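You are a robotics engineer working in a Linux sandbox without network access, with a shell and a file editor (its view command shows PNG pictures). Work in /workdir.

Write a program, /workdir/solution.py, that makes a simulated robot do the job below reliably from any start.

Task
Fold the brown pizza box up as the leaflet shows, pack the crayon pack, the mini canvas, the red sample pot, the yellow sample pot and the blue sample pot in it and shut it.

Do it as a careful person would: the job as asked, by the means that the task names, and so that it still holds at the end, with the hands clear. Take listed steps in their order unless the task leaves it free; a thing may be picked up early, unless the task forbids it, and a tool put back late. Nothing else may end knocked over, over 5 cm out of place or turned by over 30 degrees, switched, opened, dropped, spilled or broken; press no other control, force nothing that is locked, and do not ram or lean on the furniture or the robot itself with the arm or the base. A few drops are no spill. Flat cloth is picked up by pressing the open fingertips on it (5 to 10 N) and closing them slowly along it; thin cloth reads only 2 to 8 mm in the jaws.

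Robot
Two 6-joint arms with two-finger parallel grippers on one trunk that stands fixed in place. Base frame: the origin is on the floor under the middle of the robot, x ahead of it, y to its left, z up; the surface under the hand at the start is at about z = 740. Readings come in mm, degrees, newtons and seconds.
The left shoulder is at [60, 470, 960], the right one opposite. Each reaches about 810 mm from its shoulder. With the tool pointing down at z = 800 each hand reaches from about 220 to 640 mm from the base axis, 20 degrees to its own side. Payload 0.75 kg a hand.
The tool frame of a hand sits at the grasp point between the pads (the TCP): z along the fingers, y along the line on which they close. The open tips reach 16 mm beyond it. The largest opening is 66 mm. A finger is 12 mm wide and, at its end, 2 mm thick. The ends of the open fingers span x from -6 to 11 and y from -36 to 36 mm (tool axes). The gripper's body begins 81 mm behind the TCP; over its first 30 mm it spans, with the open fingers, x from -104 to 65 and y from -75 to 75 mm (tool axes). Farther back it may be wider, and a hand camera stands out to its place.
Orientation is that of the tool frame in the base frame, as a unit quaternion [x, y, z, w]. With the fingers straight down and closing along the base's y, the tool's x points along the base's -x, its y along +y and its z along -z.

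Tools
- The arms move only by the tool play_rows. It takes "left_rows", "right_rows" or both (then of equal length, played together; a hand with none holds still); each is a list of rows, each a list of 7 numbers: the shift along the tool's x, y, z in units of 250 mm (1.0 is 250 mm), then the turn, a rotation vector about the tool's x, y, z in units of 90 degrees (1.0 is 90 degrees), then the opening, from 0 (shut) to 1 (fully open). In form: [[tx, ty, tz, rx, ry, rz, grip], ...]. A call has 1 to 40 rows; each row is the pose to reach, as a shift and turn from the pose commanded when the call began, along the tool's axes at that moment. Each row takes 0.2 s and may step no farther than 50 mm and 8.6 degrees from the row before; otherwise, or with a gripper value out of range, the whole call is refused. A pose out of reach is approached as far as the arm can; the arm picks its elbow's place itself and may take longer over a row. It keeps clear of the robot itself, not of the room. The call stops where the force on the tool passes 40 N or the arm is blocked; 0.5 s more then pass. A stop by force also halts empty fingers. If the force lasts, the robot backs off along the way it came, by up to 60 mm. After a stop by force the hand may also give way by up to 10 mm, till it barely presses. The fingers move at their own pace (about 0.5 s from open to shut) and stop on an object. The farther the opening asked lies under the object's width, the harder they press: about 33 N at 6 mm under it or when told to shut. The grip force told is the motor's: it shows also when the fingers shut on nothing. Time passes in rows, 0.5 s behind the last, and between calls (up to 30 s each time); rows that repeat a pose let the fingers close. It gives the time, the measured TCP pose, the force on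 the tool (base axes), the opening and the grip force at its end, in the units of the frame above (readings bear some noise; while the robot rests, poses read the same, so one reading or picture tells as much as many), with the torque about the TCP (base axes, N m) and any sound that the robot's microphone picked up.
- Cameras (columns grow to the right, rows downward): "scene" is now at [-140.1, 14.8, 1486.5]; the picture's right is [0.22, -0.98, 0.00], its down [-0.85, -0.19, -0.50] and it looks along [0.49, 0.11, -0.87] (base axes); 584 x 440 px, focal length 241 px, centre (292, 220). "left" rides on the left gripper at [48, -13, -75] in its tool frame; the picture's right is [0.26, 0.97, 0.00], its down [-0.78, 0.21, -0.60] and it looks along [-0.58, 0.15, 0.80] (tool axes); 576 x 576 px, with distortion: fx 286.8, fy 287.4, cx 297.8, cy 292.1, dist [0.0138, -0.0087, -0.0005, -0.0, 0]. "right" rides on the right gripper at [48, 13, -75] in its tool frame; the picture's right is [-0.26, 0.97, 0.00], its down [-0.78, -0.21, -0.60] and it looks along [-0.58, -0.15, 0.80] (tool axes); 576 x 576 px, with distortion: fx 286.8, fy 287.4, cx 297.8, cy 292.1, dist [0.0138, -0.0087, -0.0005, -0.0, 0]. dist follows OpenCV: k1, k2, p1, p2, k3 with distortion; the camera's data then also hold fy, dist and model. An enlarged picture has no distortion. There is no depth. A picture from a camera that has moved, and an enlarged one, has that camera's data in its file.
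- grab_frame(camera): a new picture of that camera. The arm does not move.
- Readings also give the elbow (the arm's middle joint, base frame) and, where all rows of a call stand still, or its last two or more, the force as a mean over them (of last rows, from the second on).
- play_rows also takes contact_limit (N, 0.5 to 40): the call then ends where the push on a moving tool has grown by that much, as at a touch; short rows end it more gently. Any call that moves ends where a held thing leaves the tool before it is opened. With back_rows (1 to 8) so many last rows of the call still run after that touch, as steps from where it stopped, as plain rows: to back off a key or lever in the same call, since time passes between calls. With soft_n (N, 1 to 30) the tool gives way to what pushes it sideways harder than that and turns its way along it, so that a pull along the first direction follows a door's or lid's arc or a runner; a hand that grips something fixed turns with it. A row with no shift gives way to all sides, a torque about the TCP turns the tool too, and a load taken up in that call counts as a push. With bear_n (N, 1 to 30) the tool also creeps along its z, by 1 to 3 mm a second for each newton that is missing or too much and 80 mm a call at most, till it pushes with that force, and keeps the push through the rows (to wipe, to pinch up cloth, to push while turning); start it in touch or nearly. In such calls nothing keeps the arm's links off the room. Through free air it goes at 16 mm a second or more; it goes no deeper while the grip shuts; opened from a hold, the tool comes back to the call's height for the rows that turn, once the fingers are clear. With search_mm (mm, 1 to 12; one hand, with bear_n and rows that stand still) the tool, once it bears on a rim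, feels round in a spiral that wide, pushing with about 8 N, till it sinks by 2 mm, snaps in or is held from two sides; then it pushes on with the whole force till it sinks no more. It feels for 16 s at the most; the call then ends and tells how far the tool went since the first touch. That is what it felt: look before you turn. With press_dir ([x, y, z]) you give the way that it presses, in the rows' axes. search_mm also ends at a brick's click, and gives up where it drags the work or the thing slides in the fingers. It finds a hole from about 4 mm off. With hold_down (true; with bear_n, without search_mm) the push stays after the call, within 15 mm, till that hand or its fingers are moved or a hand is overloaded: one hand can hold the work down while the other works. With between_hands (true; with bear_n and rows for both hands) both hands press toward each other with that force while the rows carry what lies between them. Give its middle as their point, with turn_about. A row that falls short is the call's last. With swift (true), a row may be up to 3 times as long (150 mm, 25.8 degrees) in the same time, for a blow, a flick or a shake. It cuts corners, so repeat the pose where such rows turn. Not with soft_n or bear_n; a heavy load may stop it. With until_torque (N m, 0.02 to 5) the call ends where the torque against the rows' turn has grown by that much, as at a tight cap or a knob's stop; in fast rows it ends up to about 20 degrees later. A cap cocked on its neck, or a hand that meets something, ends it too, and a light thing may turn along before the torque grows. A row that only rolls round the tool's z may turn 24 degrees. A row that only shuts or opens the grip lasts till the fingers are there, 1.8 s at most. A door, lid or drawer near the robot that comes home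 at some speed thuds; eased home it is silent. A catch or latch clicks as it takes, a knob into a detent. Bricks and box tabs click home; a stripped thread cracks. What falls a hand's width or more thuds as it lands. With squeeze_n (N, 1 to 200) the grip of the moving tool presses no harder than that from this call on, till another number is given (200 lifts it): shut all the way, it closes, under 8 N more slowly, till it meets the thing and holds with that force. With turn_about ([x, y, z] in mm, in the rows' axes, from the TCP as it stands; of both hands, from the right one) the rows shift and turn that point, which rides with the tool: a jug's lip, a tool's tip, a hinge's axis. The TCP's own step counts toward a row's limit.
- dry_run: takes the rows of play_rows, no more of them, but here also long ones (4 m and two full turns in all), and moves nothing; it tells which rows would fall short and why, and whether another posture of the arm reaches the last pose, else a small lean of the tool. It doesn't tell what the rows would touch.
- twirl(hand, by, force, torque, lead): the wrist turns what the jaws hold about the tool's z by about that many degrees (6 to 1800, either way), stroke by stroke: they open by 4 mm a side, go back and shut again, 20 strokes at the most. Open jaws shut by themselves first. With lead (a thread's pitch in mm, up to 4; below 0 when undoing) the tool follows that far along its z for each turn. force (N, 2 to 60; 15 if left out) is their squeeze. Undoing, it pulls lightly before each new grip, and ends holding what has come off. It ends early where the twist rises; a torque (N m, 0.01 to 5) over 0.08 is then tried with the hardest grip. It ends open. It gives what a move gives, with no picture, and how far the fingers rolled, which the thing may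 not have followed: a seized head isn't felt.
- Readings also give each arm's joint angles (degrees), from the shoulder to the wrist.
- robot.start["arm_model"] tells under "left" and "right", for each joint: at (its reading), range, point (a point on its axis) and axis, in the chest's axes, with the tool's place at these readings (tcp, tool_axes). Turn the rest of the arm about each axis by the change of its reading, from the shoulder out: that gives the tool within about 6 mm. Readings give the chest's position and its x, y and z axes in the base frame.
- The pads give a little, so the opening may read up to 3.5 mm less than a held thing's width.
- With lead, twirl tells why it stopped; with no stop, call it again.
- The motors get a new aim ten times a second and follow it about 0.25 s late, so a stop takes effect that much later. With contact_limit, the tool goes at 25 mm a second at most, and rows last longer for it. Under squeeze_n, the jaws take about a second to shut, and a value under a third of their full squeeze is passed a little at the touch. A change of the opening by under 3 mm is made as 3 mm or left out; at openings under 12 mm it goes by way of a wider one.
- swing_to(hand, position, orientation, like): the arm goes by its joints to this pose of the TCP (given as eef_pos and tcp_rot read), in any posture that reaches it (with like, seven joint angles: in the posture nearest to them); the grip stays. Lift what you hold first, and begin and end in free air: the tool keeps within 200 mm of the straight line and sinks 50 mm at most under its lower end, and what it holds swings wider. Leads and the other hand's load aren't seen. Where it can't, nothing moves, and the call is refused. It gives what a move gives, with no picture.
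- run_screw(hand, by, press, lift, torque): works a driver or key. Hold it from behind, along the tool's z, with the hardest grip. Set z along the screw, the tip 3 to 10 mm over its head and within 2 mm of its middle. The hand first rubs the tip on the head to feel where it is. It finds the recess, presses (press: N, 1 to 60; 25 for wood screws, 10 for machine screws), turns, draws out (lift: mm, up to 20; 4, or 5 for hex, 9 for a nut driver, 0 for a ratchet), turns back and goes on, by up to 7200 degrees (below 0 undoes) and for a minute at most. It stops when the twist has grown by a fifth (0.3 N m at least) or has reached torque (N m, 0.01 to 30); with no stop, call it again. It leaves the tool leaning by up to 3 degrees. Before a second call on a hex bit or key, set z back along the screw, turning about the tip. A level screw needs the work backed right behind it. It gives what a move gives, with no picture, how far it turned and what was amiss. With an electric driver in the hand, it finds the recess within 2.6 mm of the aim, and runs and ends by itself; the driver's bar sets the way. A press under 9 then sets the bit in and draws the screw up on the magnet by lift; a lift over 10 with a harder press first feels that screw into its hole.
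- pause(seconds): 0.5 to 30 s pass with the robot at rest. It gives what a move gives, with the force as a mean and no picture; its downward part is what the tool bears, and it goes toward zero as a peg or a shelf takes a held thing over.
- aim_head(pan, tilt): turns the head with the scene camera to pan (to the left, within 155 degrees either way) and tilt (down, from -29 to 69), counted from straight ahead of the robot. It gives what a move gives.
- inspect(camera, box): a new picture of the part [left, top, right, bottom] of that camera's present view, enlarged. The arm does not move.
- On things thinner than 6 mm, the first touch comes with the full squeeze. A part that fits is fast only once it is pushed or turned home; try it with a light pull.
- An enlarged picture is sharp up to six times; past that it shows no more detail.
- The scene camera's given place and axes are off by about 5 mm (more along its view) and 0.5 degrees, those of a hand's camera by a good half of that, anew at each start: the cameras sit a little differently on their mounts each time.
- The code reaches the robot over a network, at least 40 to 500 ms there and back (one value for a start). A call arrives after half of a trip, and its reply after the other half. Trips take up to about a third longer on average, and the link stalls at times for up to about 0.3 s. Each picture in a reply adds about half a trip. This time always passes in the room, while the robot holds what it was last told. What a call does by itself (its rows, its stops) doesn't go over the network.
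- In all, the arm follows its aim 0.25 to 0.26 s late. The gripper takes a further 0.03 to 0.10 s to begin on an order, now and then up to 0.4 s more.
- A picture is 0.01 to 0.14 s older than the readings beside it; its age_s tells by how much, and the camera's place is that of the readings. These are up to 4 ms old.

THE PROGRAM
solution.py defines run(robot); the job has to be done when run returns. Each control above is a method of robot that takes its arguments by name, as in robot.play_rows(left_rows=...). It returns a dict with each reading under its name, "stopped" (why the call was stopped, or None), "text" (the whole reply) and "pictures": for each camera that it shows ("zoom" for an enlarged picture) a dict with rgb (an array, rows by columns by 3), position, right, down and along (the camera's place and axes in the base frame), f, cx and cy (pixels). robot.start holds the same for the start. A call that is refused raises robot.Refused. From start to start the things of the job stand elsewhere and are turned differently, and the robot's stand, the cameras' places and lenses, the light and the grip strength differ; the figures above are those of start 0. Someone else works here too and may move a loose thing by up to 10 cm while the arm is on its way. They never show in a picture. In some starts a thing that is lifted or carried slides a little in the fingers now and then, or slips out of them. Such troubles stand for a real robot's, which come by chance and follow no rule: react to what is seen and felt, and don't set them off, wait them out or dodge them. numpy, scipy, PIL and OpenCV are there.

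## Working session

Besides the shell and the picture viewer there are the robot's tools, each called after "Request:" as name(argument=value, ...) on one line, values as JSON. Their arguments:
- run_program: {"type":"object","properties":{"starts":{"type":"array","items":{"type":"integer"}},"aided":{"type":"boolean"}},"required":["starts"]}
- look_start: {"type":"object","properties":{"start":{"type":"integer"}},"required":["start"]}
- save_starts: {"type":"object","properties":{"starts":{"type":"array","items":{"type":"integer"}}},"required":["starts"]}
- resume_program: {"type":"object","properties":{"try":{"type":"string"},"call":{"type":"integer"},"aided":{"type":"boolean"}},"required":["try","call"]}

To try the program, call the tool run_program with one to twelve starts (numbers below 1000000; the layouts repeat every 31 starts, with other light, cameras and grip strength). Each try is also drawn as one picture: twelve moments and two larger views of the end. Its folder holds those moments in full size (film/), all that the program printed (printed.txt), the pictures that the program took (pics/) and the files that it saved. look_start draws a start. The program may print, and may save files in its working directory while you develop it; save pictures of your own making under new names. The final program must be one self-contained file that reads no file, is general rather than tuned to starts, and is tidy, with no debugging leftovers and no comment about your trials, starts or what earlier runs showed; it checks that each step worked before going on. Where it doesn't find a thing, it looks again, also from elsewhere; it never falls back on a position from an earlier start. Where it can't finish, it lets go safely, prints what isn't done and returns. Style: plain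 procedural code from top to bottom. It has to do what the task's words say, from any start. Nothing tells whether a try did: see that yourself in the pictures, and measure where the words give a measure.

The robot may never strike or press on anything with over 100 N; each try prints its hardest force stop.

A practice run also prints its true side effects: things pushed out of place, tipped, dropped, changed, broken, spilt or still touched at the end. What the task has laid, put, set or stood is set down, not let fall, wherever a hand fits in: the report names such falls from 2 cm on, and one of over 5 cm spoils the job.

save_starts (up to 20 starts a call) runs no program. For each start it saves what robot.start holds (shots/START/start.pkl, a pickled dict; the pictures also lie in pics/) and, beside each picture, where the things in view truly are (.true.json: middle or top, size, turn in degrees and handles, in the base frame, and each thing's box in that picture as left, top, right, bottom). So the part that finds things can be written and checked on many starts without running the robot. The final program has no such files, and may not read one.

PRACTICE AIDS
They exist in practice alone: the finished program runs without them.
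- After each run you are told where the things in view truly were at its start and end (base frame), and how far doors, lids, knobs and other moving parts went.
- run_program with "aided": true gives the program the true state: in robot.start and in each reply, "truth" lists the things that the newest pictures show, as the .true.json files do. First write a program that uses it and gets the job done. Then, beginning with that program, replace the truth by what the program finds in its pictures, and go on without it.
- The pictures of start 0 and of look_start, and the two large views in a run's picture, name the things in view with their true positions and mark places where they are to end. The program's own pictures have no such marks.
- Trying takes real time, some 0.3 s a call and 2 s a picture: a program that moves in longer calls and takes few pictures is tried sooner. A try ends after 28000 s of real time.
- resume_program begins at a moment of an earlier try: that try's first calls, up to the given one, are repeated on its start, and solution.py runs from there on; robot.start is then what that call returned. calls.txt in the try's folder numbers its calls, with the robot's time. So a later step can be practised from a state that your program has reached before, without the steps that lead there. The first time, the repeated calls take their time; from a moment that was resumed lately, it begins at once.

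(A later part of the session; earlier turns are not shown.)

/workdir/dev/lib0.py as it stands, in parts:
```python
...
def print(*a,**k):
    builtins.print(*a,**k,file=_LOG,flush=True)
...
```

View /workdir/pics/t.png

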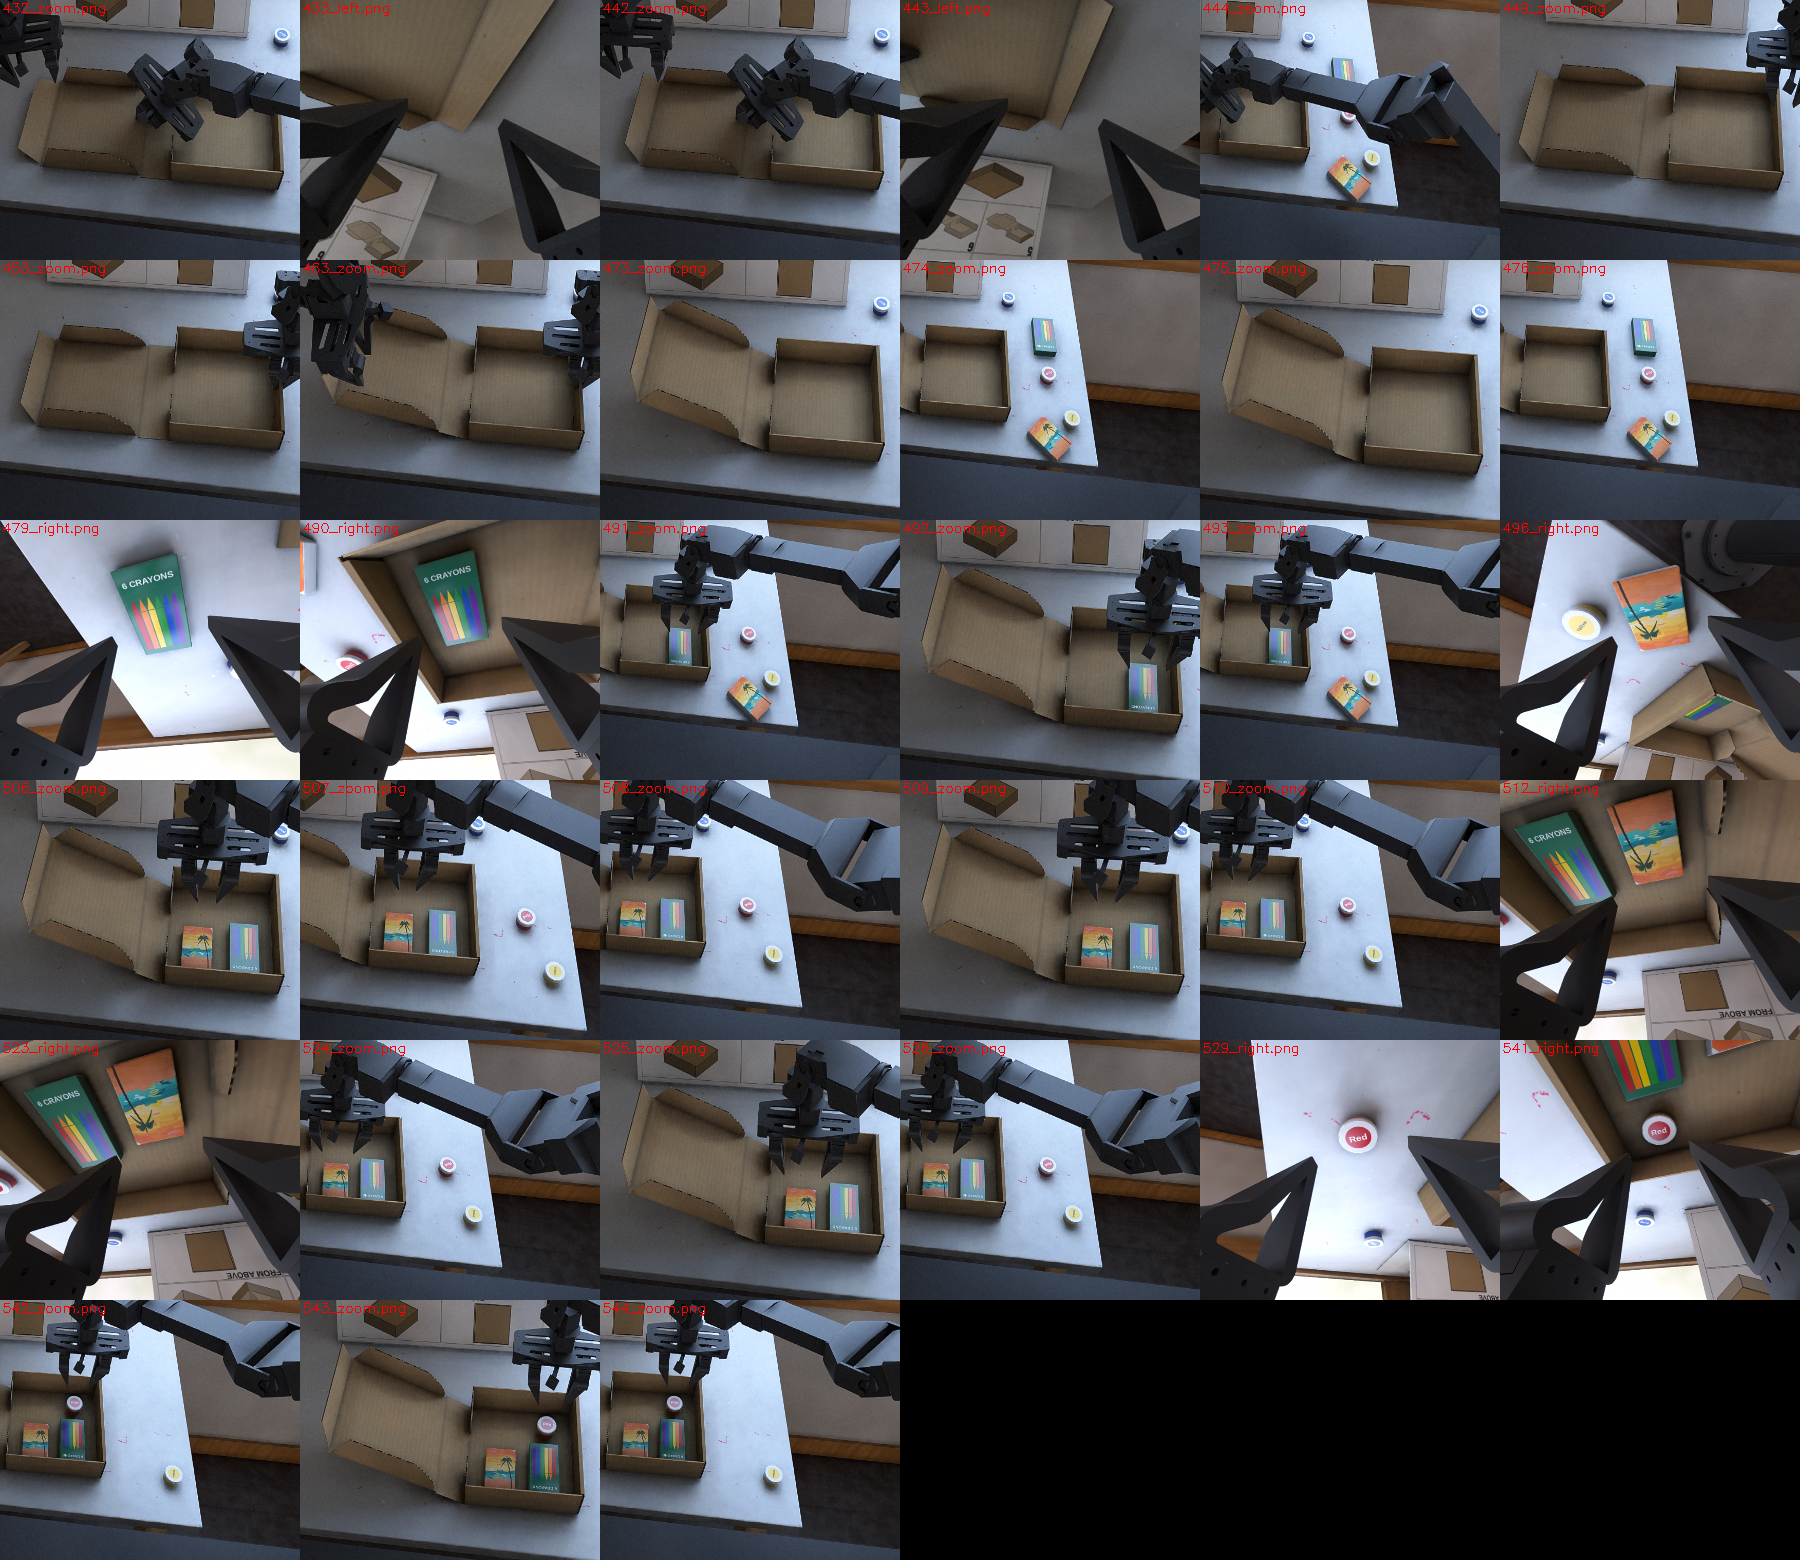

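View /workdir/pics/sheet.png

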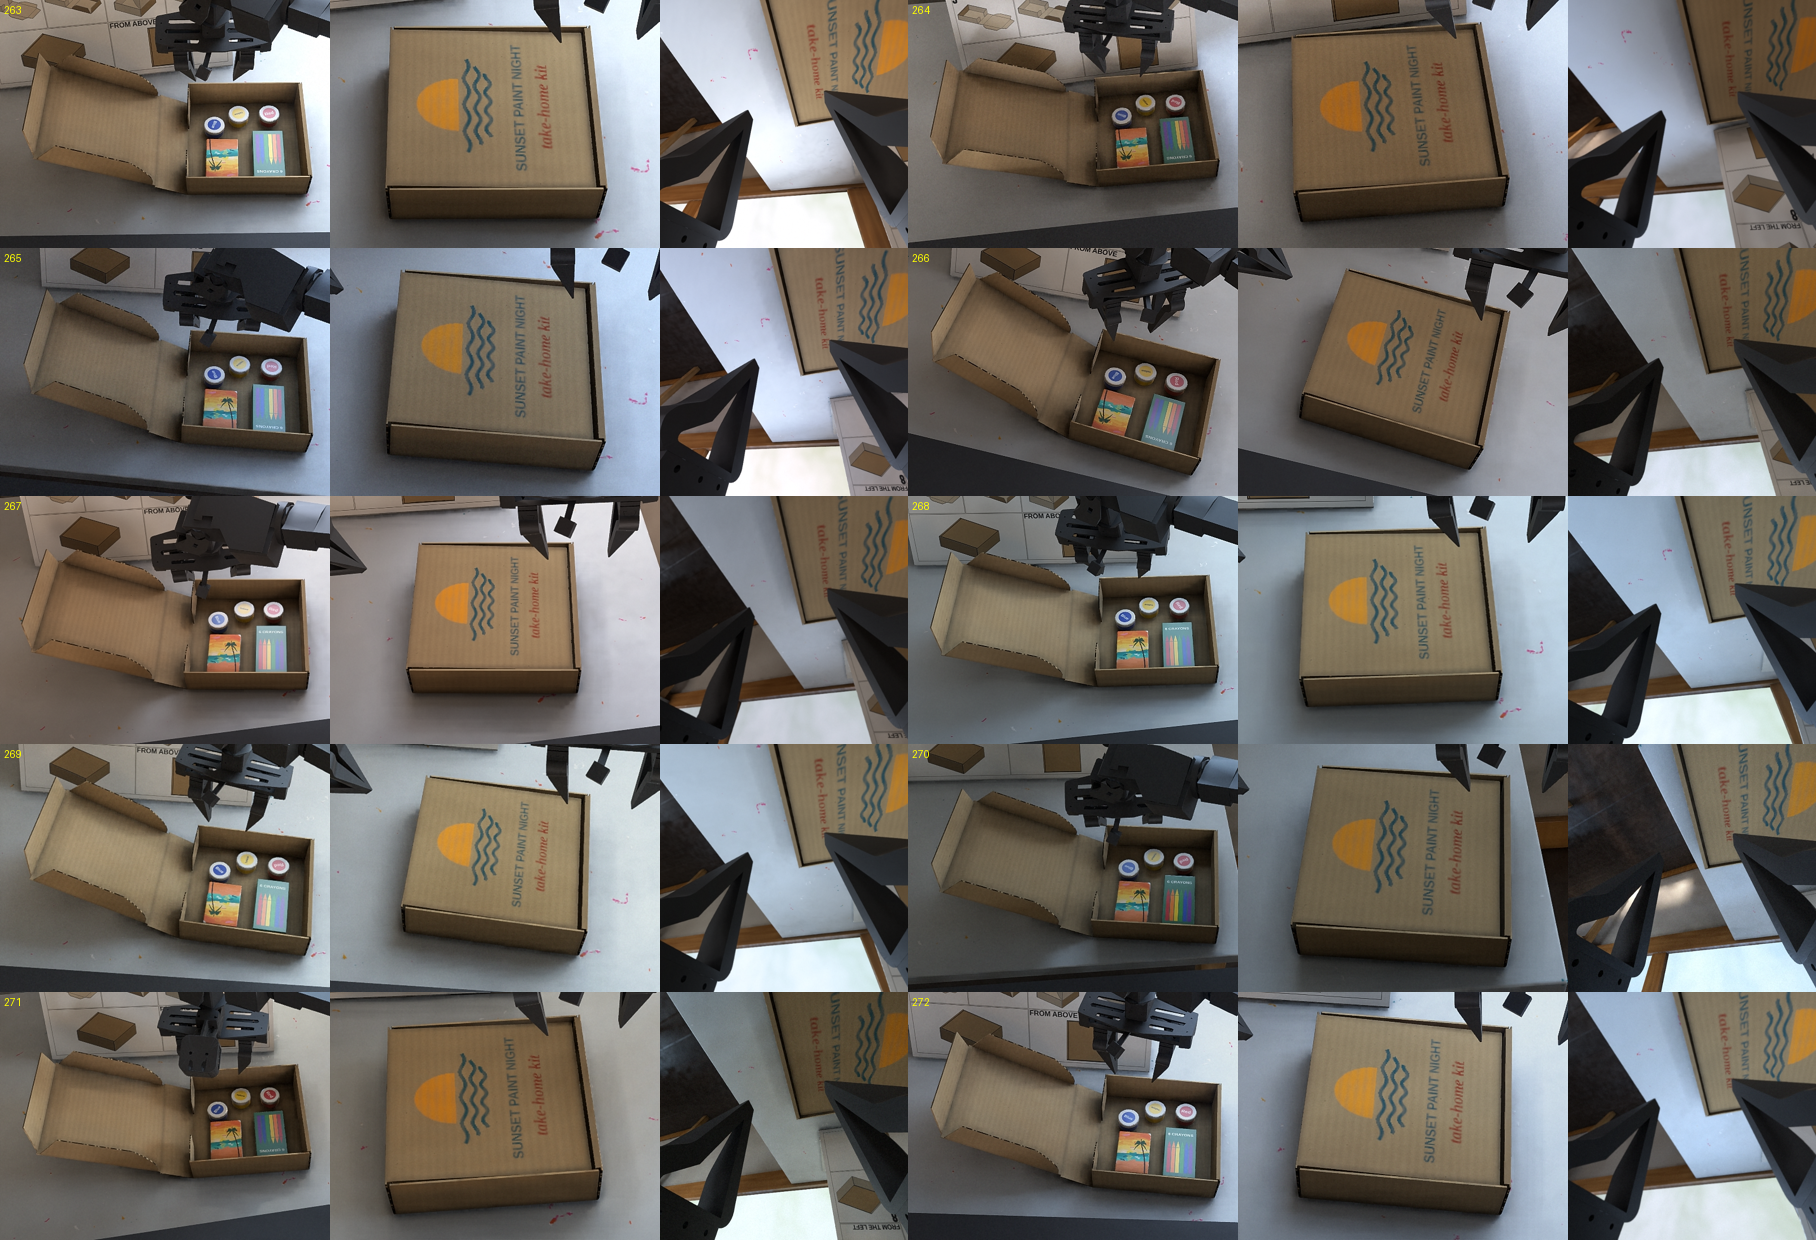

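```bash
cd /workdir; cat > solution.py <<'E'
import numpy as np
from scipy.spatial.transform import Rotation
def show(tag, r):
    p, R = np.array(r['right_eef_pos']), Rotation.from_quat(r['right_tcp_rot']).as_matrix()
    print(tag, r['time_s'], 'tcp', p, 'width', r['right_grip_width'], 'force', r['right_grasp_force'], 'stopped', r.get('stopped'))
    for t in r.get('truth') or []:
        if 'canvas' in t['name']:
            print('   canvas', t['centre'], 'in tool', ((np.array(t['centre']) - p) @ R).round(1), 'tilt', t.get('tilt'))
def run(robot):
    show('start', robot.start)
    show('look', robot.grab_frame(camera='right'))
    robot.pause(seconds=6)
    show('after 6 s', robot.grab_frame(camera='right'))
    r = robot.play_rows(right_rows=[[0, 0, -0.06 * k, 0, 0, 0, 0] for k in range(1, 6)]); show('raised', r)
    for s in (1, -1, 1, -1):
        r = robot.play_rows(right_rows=[[-0.07 * s * k, 0, 0, 0, 0, 0.06 * s * k, 0] for k in range(1, 9)]); show('swung', r)
    show('end', robot.grab_frame(camera='right'))
E
```

```text
(no output)
```

Request:
resume_program(try="143_start265", call=448, aided=true)

```text
start 265: the program crashed; ended at 983 s after 1 calls; force stops 0; side effects: kit canvas is still touched; picture: runs/144_start265/film.png
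truly, at the start (base frame, mm): brown pizza box middle [401.0, 60.0, 741.0], turned 17.0 degrees; crayon pack middle [524.0, -239.0, 748.0], turned 91.0 degrees; brown pizza box inside top [401.0, 61.0, 742.0], turned 17.0 degrees; mini canvas middle [290.0, -157.0, 748.0], turned -53.0 degrees; red sample pot middle [421.0, -241.0, 749.0], turned 120.0 degrees; yellow sample pot middle [324.0, -281.0, 749.0], turned 170.0 degrees; blue sample pot middle [623.0, -156.0, 749.0], turned 57.0 degrees; brown pizza box left side middle [289.0, 26.0, 741.0], turned to 0.0 degrees (shut 90.0, open 0.0); brown pizza box front wall middle [436.0, -56.0, 741.0], turned to -0.0 degrees (shut 90.0, open 0.0); brown pizza box left front ear middle [325.0, -90.0, 741.0], turned to -0.0 degrees (shut 90.0, open 0.0); brown pizza box back wall middle [366.0, 175.0, 741.0], turned to -0.0 degrees (shut 90.0, open 0.0); brown pizza box left back ear middle [255.0, 141.0, 741.0], turned to 0.0 degrees (shut 90.0, open 0.0); brown pizza box wall top middle [444.0, -83.0, 741.0], turned to -0.0 degrees (shut 90.0, open 0.0); brown pizza box right side middle [513.0, 94.0, 741.0], turned to 0.0 degrees (shut 90.0, open 0.0); brown pizza box inner wall middle [453.0, -110.0, 741.0], turned to -0.0 degrees (shut 90.0, open 0.0); brown pizza box right front ear middle [548.0, -23.0, 741.0], turned to -0.0 degrees (shut 90.0, open 0.0)
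truly, at the end (base frame, mm): brown pizza box middle [399.0, -47.0, 741.0], turned 1.0 degrees; crayon pack middle [371.0, -86.0, 750.0], turned 91.0 degrees; brown pizza box inside top [399.0, -46.0, 742.0], turned 1.0 degrees; mini canvas middle [280.0, -231.0, 773.0], turned -43.0 degrees; red sample pot middle [421.0, -241.0, 749.0], turned 120.0 degrees; yellow sample pot middle [324.0, -281.0, 749.0], turned 170.0 degrees; blue sample pot middle [623.0, -156.0, 749.0], turned 57.0 degrees; brown pizza box left front ear middle [339.0, -141.0, 767.0], turned to 89.6 degrees (shut 90.0, open 0.0); brown pizza box front wall middle [401.0, -142.0, 767.0], turned to 89.5 degrees (shut 90.0, open 0.0); brown pizza box wall top middle [401.0, -140.0, 793.0], turned to 89.8 degrees (shut 90.0, open 0.0); brown pizza box inner wall middle [401.0, -137.0, 767.0], turned to 89.4 degrees (shut 90.0, open 0.0); brown pizza box left side middle [308.0, -49.0, 767.0], turned to 89.3 degrees (shut 90.0, open 0.0); brown pizza box right front ear middle [463.0, -138.0, 767.0], turned to 89.6 degrees (shut 90.0, open 0.0); brown pizza box left back ear middle [334.0, 44.0, 767.0], turned to 88.7 degrees (shut 90.0, open 0.0); brown pizza box right side middle [491.0, -45.0, 767.0], turned to 89.3 degrees (shut 90.0, open 0.0); brown pizza box back wall middle [397.0, 71.0, 753.0], turned to 26.7 degrees (shut 90.0, open 0.0)
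truly, parts that move: brown pizza box left side turns from 90 (shut) to 0 (open) degrees: 0 at the start, 0 to 150.4 on the way, 89.3 at the end; brown pizza box front wall turns from 90 (shut) to 0 (open) degrees: -0 at the start, -0 to 90.7 on the way, 89.5 at the end; brown pizza box left front ear turns from 90 (shut) to 0 (open) degrees: -0 at the start, -28.7 to 156.1 on the way, 89.6 at the end; brown pizza box back wall turns from 90 (shut) to 0 (open) degrees: -0 at the start, -0.2 to 26.7 on the way, 26.7 at the end; brown pizza box left back ear turns from 90 (shut) to 0 (open) degrees: 0 at the start, -28.6 to 154.2 on the way, 88.7 at the end; brown pizza box wall top turns from 90 (shut) to 0 (open) degrees: -0 at the start, -0 to 102.3 on the way, 89.8 at the end; brown pizza box right side turns from 90 (shut) to 0 (open) degrees: 0 at the start, 0 to 150.2 on the way, 89.3 at the end; brown pizza box inner wall turns from 90 (shut) to 0 (open) degrees: -0 at the start, -0 to 107.9 on the way, 89.4 at the end
start 983.1 tcp [ 279.5 -221.5  785.7] width 50.4 force 9.9 stopped None
   canvas [280.0, -231.0, 773.0] in tool [ 7.6 -6.1 12.5] tilt 0
Traceback (most recent call last):
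  File "solution.py", line 11, in run
    show('look', robot.grab_frame(camera='right'))
    ~~~~^^^^^^^^^^^^^^^^^^^^^^^^^^^^^^^^^^^^^^^^^^
  File "solution.py", line 4, in show
    p, R = np.array(r['right_eef_pos']), Rotation.from_quat(r['right_tcp_rot']).as_matrix()
                    ~^^^^^^^^^^^^^^^^^
KeyError: 'right_eef_pos'
```

```bash
cd /workdir; cp old/final_143.py solution.py; cmp solution.py runs/143_start263/solution.py && echo same; grep -n "log(\|pickle\|open(" solution.py
```

```text
same
564:        shaded = abs(np.log((light[:, :-6] + 5) / (light[:, 6:] + 5))) / 0.2
750:        logs = np.log(view['rgb'] + 12)
807:        step = np.where(seen[4:] & seen[:-4], np.log((light[4:] + 5) / (light[:-4] + 5)), np.nan)
```

```bash
cd /workdir; cat > solution.py <<'E'
import numpy as np
def show(tag, r):
    print(tag, r.get('time_s'), 'tcp', r.get('right_eef_pos'), 'width', r.get('right_grip_width'), 'force', r.get('right_grasp_force'), 'stopped', r.get('stopped'),
          [(t['centre'], t.get('tilt')) for t in r.get('truth') or [] if 'canvas' in t['name']])
def run(robot):
    show('start', robot.start)
    r = robot.play_rows(right_rows=[[0, 0, -0.06 * k, 0, 0, 0, 0] for k in range(1, 5)]); show('raised', r)
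    for s in (1, -1, 1, -1, 1, -1):
        r = robot.play_rows(right_rows=[[-0.07 * s * k, 0, 0, 0, 0, 0.06 * s * k * 0, 0] for k in range(1, 9)]); show('swung', r)
        if r['stopped']:
            break
    show('end', robot.grab_frame(camera='right'))
E
```

```text
(no output)
```

Request:
resume_program(try="143_start265", call=448, aided=true)

```text
start 265: the program ran to its end; ended at 998 s after 8 calls; force stops 0; side effects: kit canvas is still touched; picture: runs/145_start265/film.png
truly, at the start (base frame, mm): brown pizza box middle [401.0, 60.0, 741.0], turned 17.0 degrees; crayon pack middle [524.0, -239.0, 748.0], turned 91.0 degrees; brown pizza box inside top [401.0, 61.0, 742.0], turned 17.0 degrees; mini canvas middle [290.0, -157.0, 748.0], turned -53.0 degrees; red sample pot middle [421.0, -241.0, 749.0], turned 120.0 degrees; yellow sample pot middle [324.0, -281.0, 749.0], turned 170.0 degrees; blue sample pot middle [623.0, -156.0, 749.0], turned 57.0 degrees; brown pizza box left side middle [289.0, 26.0, 741.0], turned to 0.0 degrees (shut 90.0, open 0.0); brown pizza box front wall middle [436.0, -56.0, 741.0], turned to -0.0 degrees (shut 90.0, open 0.0); brown pizza box left front ear middle [325.0, -90.0, 741.0], turned to -0.0 degrees (shut 90.0, open 0.0); brown pizza box back wall middle [366.0, 175.0, 741.0], turned to -0.0 degrees (shut 90.0, open 0.0); brown pizza box left back ear middle [255.0, 141.0, 741.0], turned to 0.0 degrees (shut 90.0, open 0.0); brown pizza box wall top middle [444.0, -83.0, 741.0], turned to -0.0 degrees (shut 90.0, open 0.0); brown pizza box right side middle [513.0, 94.0, 741.0], turned to 0.0 degrees (shut 90.0, open 0.0); brown pizza box inner wall middle [453.0, -110.0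, 741.0], turned to -0.0 degrees (shut 90.0, open 0.0); brown pizza box right front ear middle [548.0, -23.0, 741.0], turned to -0.0 degrees (shut 90.0, open 0.0)
truly, at the end (base frame, mm): brown pizza box middle [399.0, -47.0, 741.0], turned 1.0 degrees; crayon pack middle [371.0, -86.0, 750.0], turned 91.0 degrees; brown pizza box inside top [399.0, -46.0, 742.0], turned 1.0 degrees; mini canvas middle [277.0, -231.0, 831.0], turned -42.0 degrees; red sample pot middle [421.0, -241.0, 749.0], turned 120.0 degrees; yellow sample pot middle [324.0, -281.0, 749.0], turned 170.0 degrees; blue sample pot middle [623.0, -156.0, 749.0], turned 57.0 degrees; brown pizza box wall top middle [401.0, -140.0, 793.0], turned to 89.8 degrees (shut 90.0, open 0.0); brown pizza box front wall middle [401.0, -142.0, 767.0], turned to 89.5 degrees (shut 90.0, open 0.0); brown pizza box inner wall middle [401.0, -137.0, 767.0], turned to 89.4 degrees (shut 90.0, open 0.0); brown pizza box left side middle [308.0, -49.0, 767.0], turned to 89.3 degrees (shut 90.0, open 0.0); brown pizza box right side middle [491.0, -45.0, 767.0], turned to 89.3 degrees (shut 90.0, open 0.0); brown pizza box back wall middle [397.0, 71.0, 753.0], turned to 26.7 degrees (shut 90.0, open 0.0); brown pizza box lid flap middle [393.0, 261.0, 864.0], turned to 58.7 degrees (shut 90.0, open 0.0); brown pizza box right back ear middle [461.0, 47.0, 767.0], turned to 88.9 degrees (shut 90.0, open 0.0); brown pizza box left lid wing middle [307.0, 169.0, 824.0], turned to 90.3 degrees (shut 90.0, open 0.0)
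truly, parts that move: brown pizza box left side turns from 90 (shut) to 0 (open) degrees: 0 at the start, 0 to 89.3 on the way, 89.3 at the end; brown pizza box front wall turns from 90 (shut) to 0 (open) degrees: -0 at the start, -0 to 89.5 on the way, 89.5 at the end; brown pizza box left front ear turns from 90 (shut) to 0 (open) degrees: -0 at the start, -0 to 89.6 on the way, 89.6 at the end; brown pizza box back wall turns from 90 (shut) to 0 (open) degrees: -0 at the start, -0 to 26.7 on the way, 26.7 at the end; brown pizza box left back ear turns from 90 (shut) to 0 (open) degrees: 0 at the start, 0 to 0 on the way, 0 at the end; brown pizza box wall top turns from 90 (shut) to 0 (open) degrees: -0 at the start, -0 to 89.8 on the way, 89.8 at the end; brown pizza box right side turns from 90 (shut) to 0 (open) degrees: 0 at the start, 0 to 89.3 on the way, 89.3 at the end; brown pizza box inner wall turns from 90 (shut) to 0 (open) degrees: -0 at the start, -0 to 89.4 on the way, 89.4 at the end
start 983.1 tcp [279.5, -221.5, 785.7] width 50.4 force 9.9 stopped None [([280.0, -231.0, 773.0], 0)]
raised 984.5 tcp [274.9, -226.8, 838.7] width 50.4 force 9.9 stopped None [([275.0, -236.0, 826.0], 1)]
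swung 986.7 tcp [365.9, -116.1, 853.8] width 50.4 force 9.9 stopped None [([366.0, -125.0, 841.0], 1)]
swung 988.9 tcp [278.3, -221.3, 843.5] width 50.4 force 9.9 stopped None [([278.0, -230.0, 831.0], 1)]
swung 991.1 tcp [365.2, -116.1, 855.6] width 50.4 force 9.6 stopped None [([366.0, -125.0, 843.0], 1)]
swung 993.3 tcp [277.6, -221.1, 842.1] width 50.4 force 10.1 stopped None [([277.0, -230.0, 829.0], 1)]
swung 995.5 tcp [366.2, -117.2, 854.8] width 50.4 force 9.5 stopped None [([367.0, -126.0, 842.0], 1)]
swung 997.7 tcp [278.6, -221.8, 843.8] width 50.4 force 9.8 stopped None [([278.0, -230.0, 831.0], 1)]
end None tcp None width None force None stopped None [([278.0, -231.0, 831.0], 1)]
```

```bash
cd /workdir; cp old/final_143.py solution.py; cmp solution.py runs/143_start263/solution.py && echo same
```

```text
same
```

```bash
cd /workdir; cmp solution.py runs/143_start272/solution.py && echo "identical to the tested file"; python3 -m py_compile solution.py && echo compiles; head -22 solution.py; grep -n -i "# dev\|truth\|debug\|trial\|imwrite\|\.pkl\|earlier run" solution.py; grep -n "print(" solution.py
```

```text
identical to the tested file
compiles
"""Fold the pizza box up as its leaflet shows, pack the five things in it and shut it.

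Lengths are in mm, angles in degrees, forces in N. In the box's frame u runs across the box, away from the
robot, v runs from the front wall to the lid, and z counts from the table.
"""
import collections
import functools
import itertools
import re

import cv2
import numpy as np
from numpy.linalg import norm
from scipy.spatial import ConvexHull, cKDTree
from scipy.spatial.transform import Rotation

HANDS = ('left', 'right')
SIDE = {'left': -1, 'right': 1}
TABLE = 740.0
U, V, UP = np.eye(3)
DOWN = np.diag([-1., 1., -1.])
S = {}
747:def find_print(view, look, z, middle, within, turns, cell, allowed=None):
790:    score, at, yaw = find_print(view, look, z, middle, within, turns, 2 if is_round(name) else 3, allowed if others else None)
792:        score, at, yaw = find_print(view, look, z, at, 3 * cell, [0.] if is_round(name) else yaw + step * np.arange(-3, 4), cell)
799:    score, at, yaw = find_print(view, LEAFLET['look'], z, (650, 200), 330, np.arange(-16, 17, 2.), 4)
800:    score, at, yaw = find_print(view, LEAFLET['look'], z, at, 8, yaw + np.arange(-2, 2.1, 0.5), 2)
1964:def footprint(shapes):
1986:    return dict(wrists=wrists, hands=hands, card=np.concatenate(card), bearing=bearing, sliding=footprint(card), working=footprint(card + low))
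2084:        if helps and not set(in_the_way(lambda points: distance_from(card_footprint(), place[None], points))) - {name}:
2089:def card_footprint():
2090:    return footprint([in_box(shape) for shape in card_shapes(S['box'])])
2304:        print('The box is folded, packed and shut.')
2307:        print('Stopped: %s. Steps not done: %s.' % (trouble, ', '.join(STEPS[STEPS.index(S['step']):])))
```

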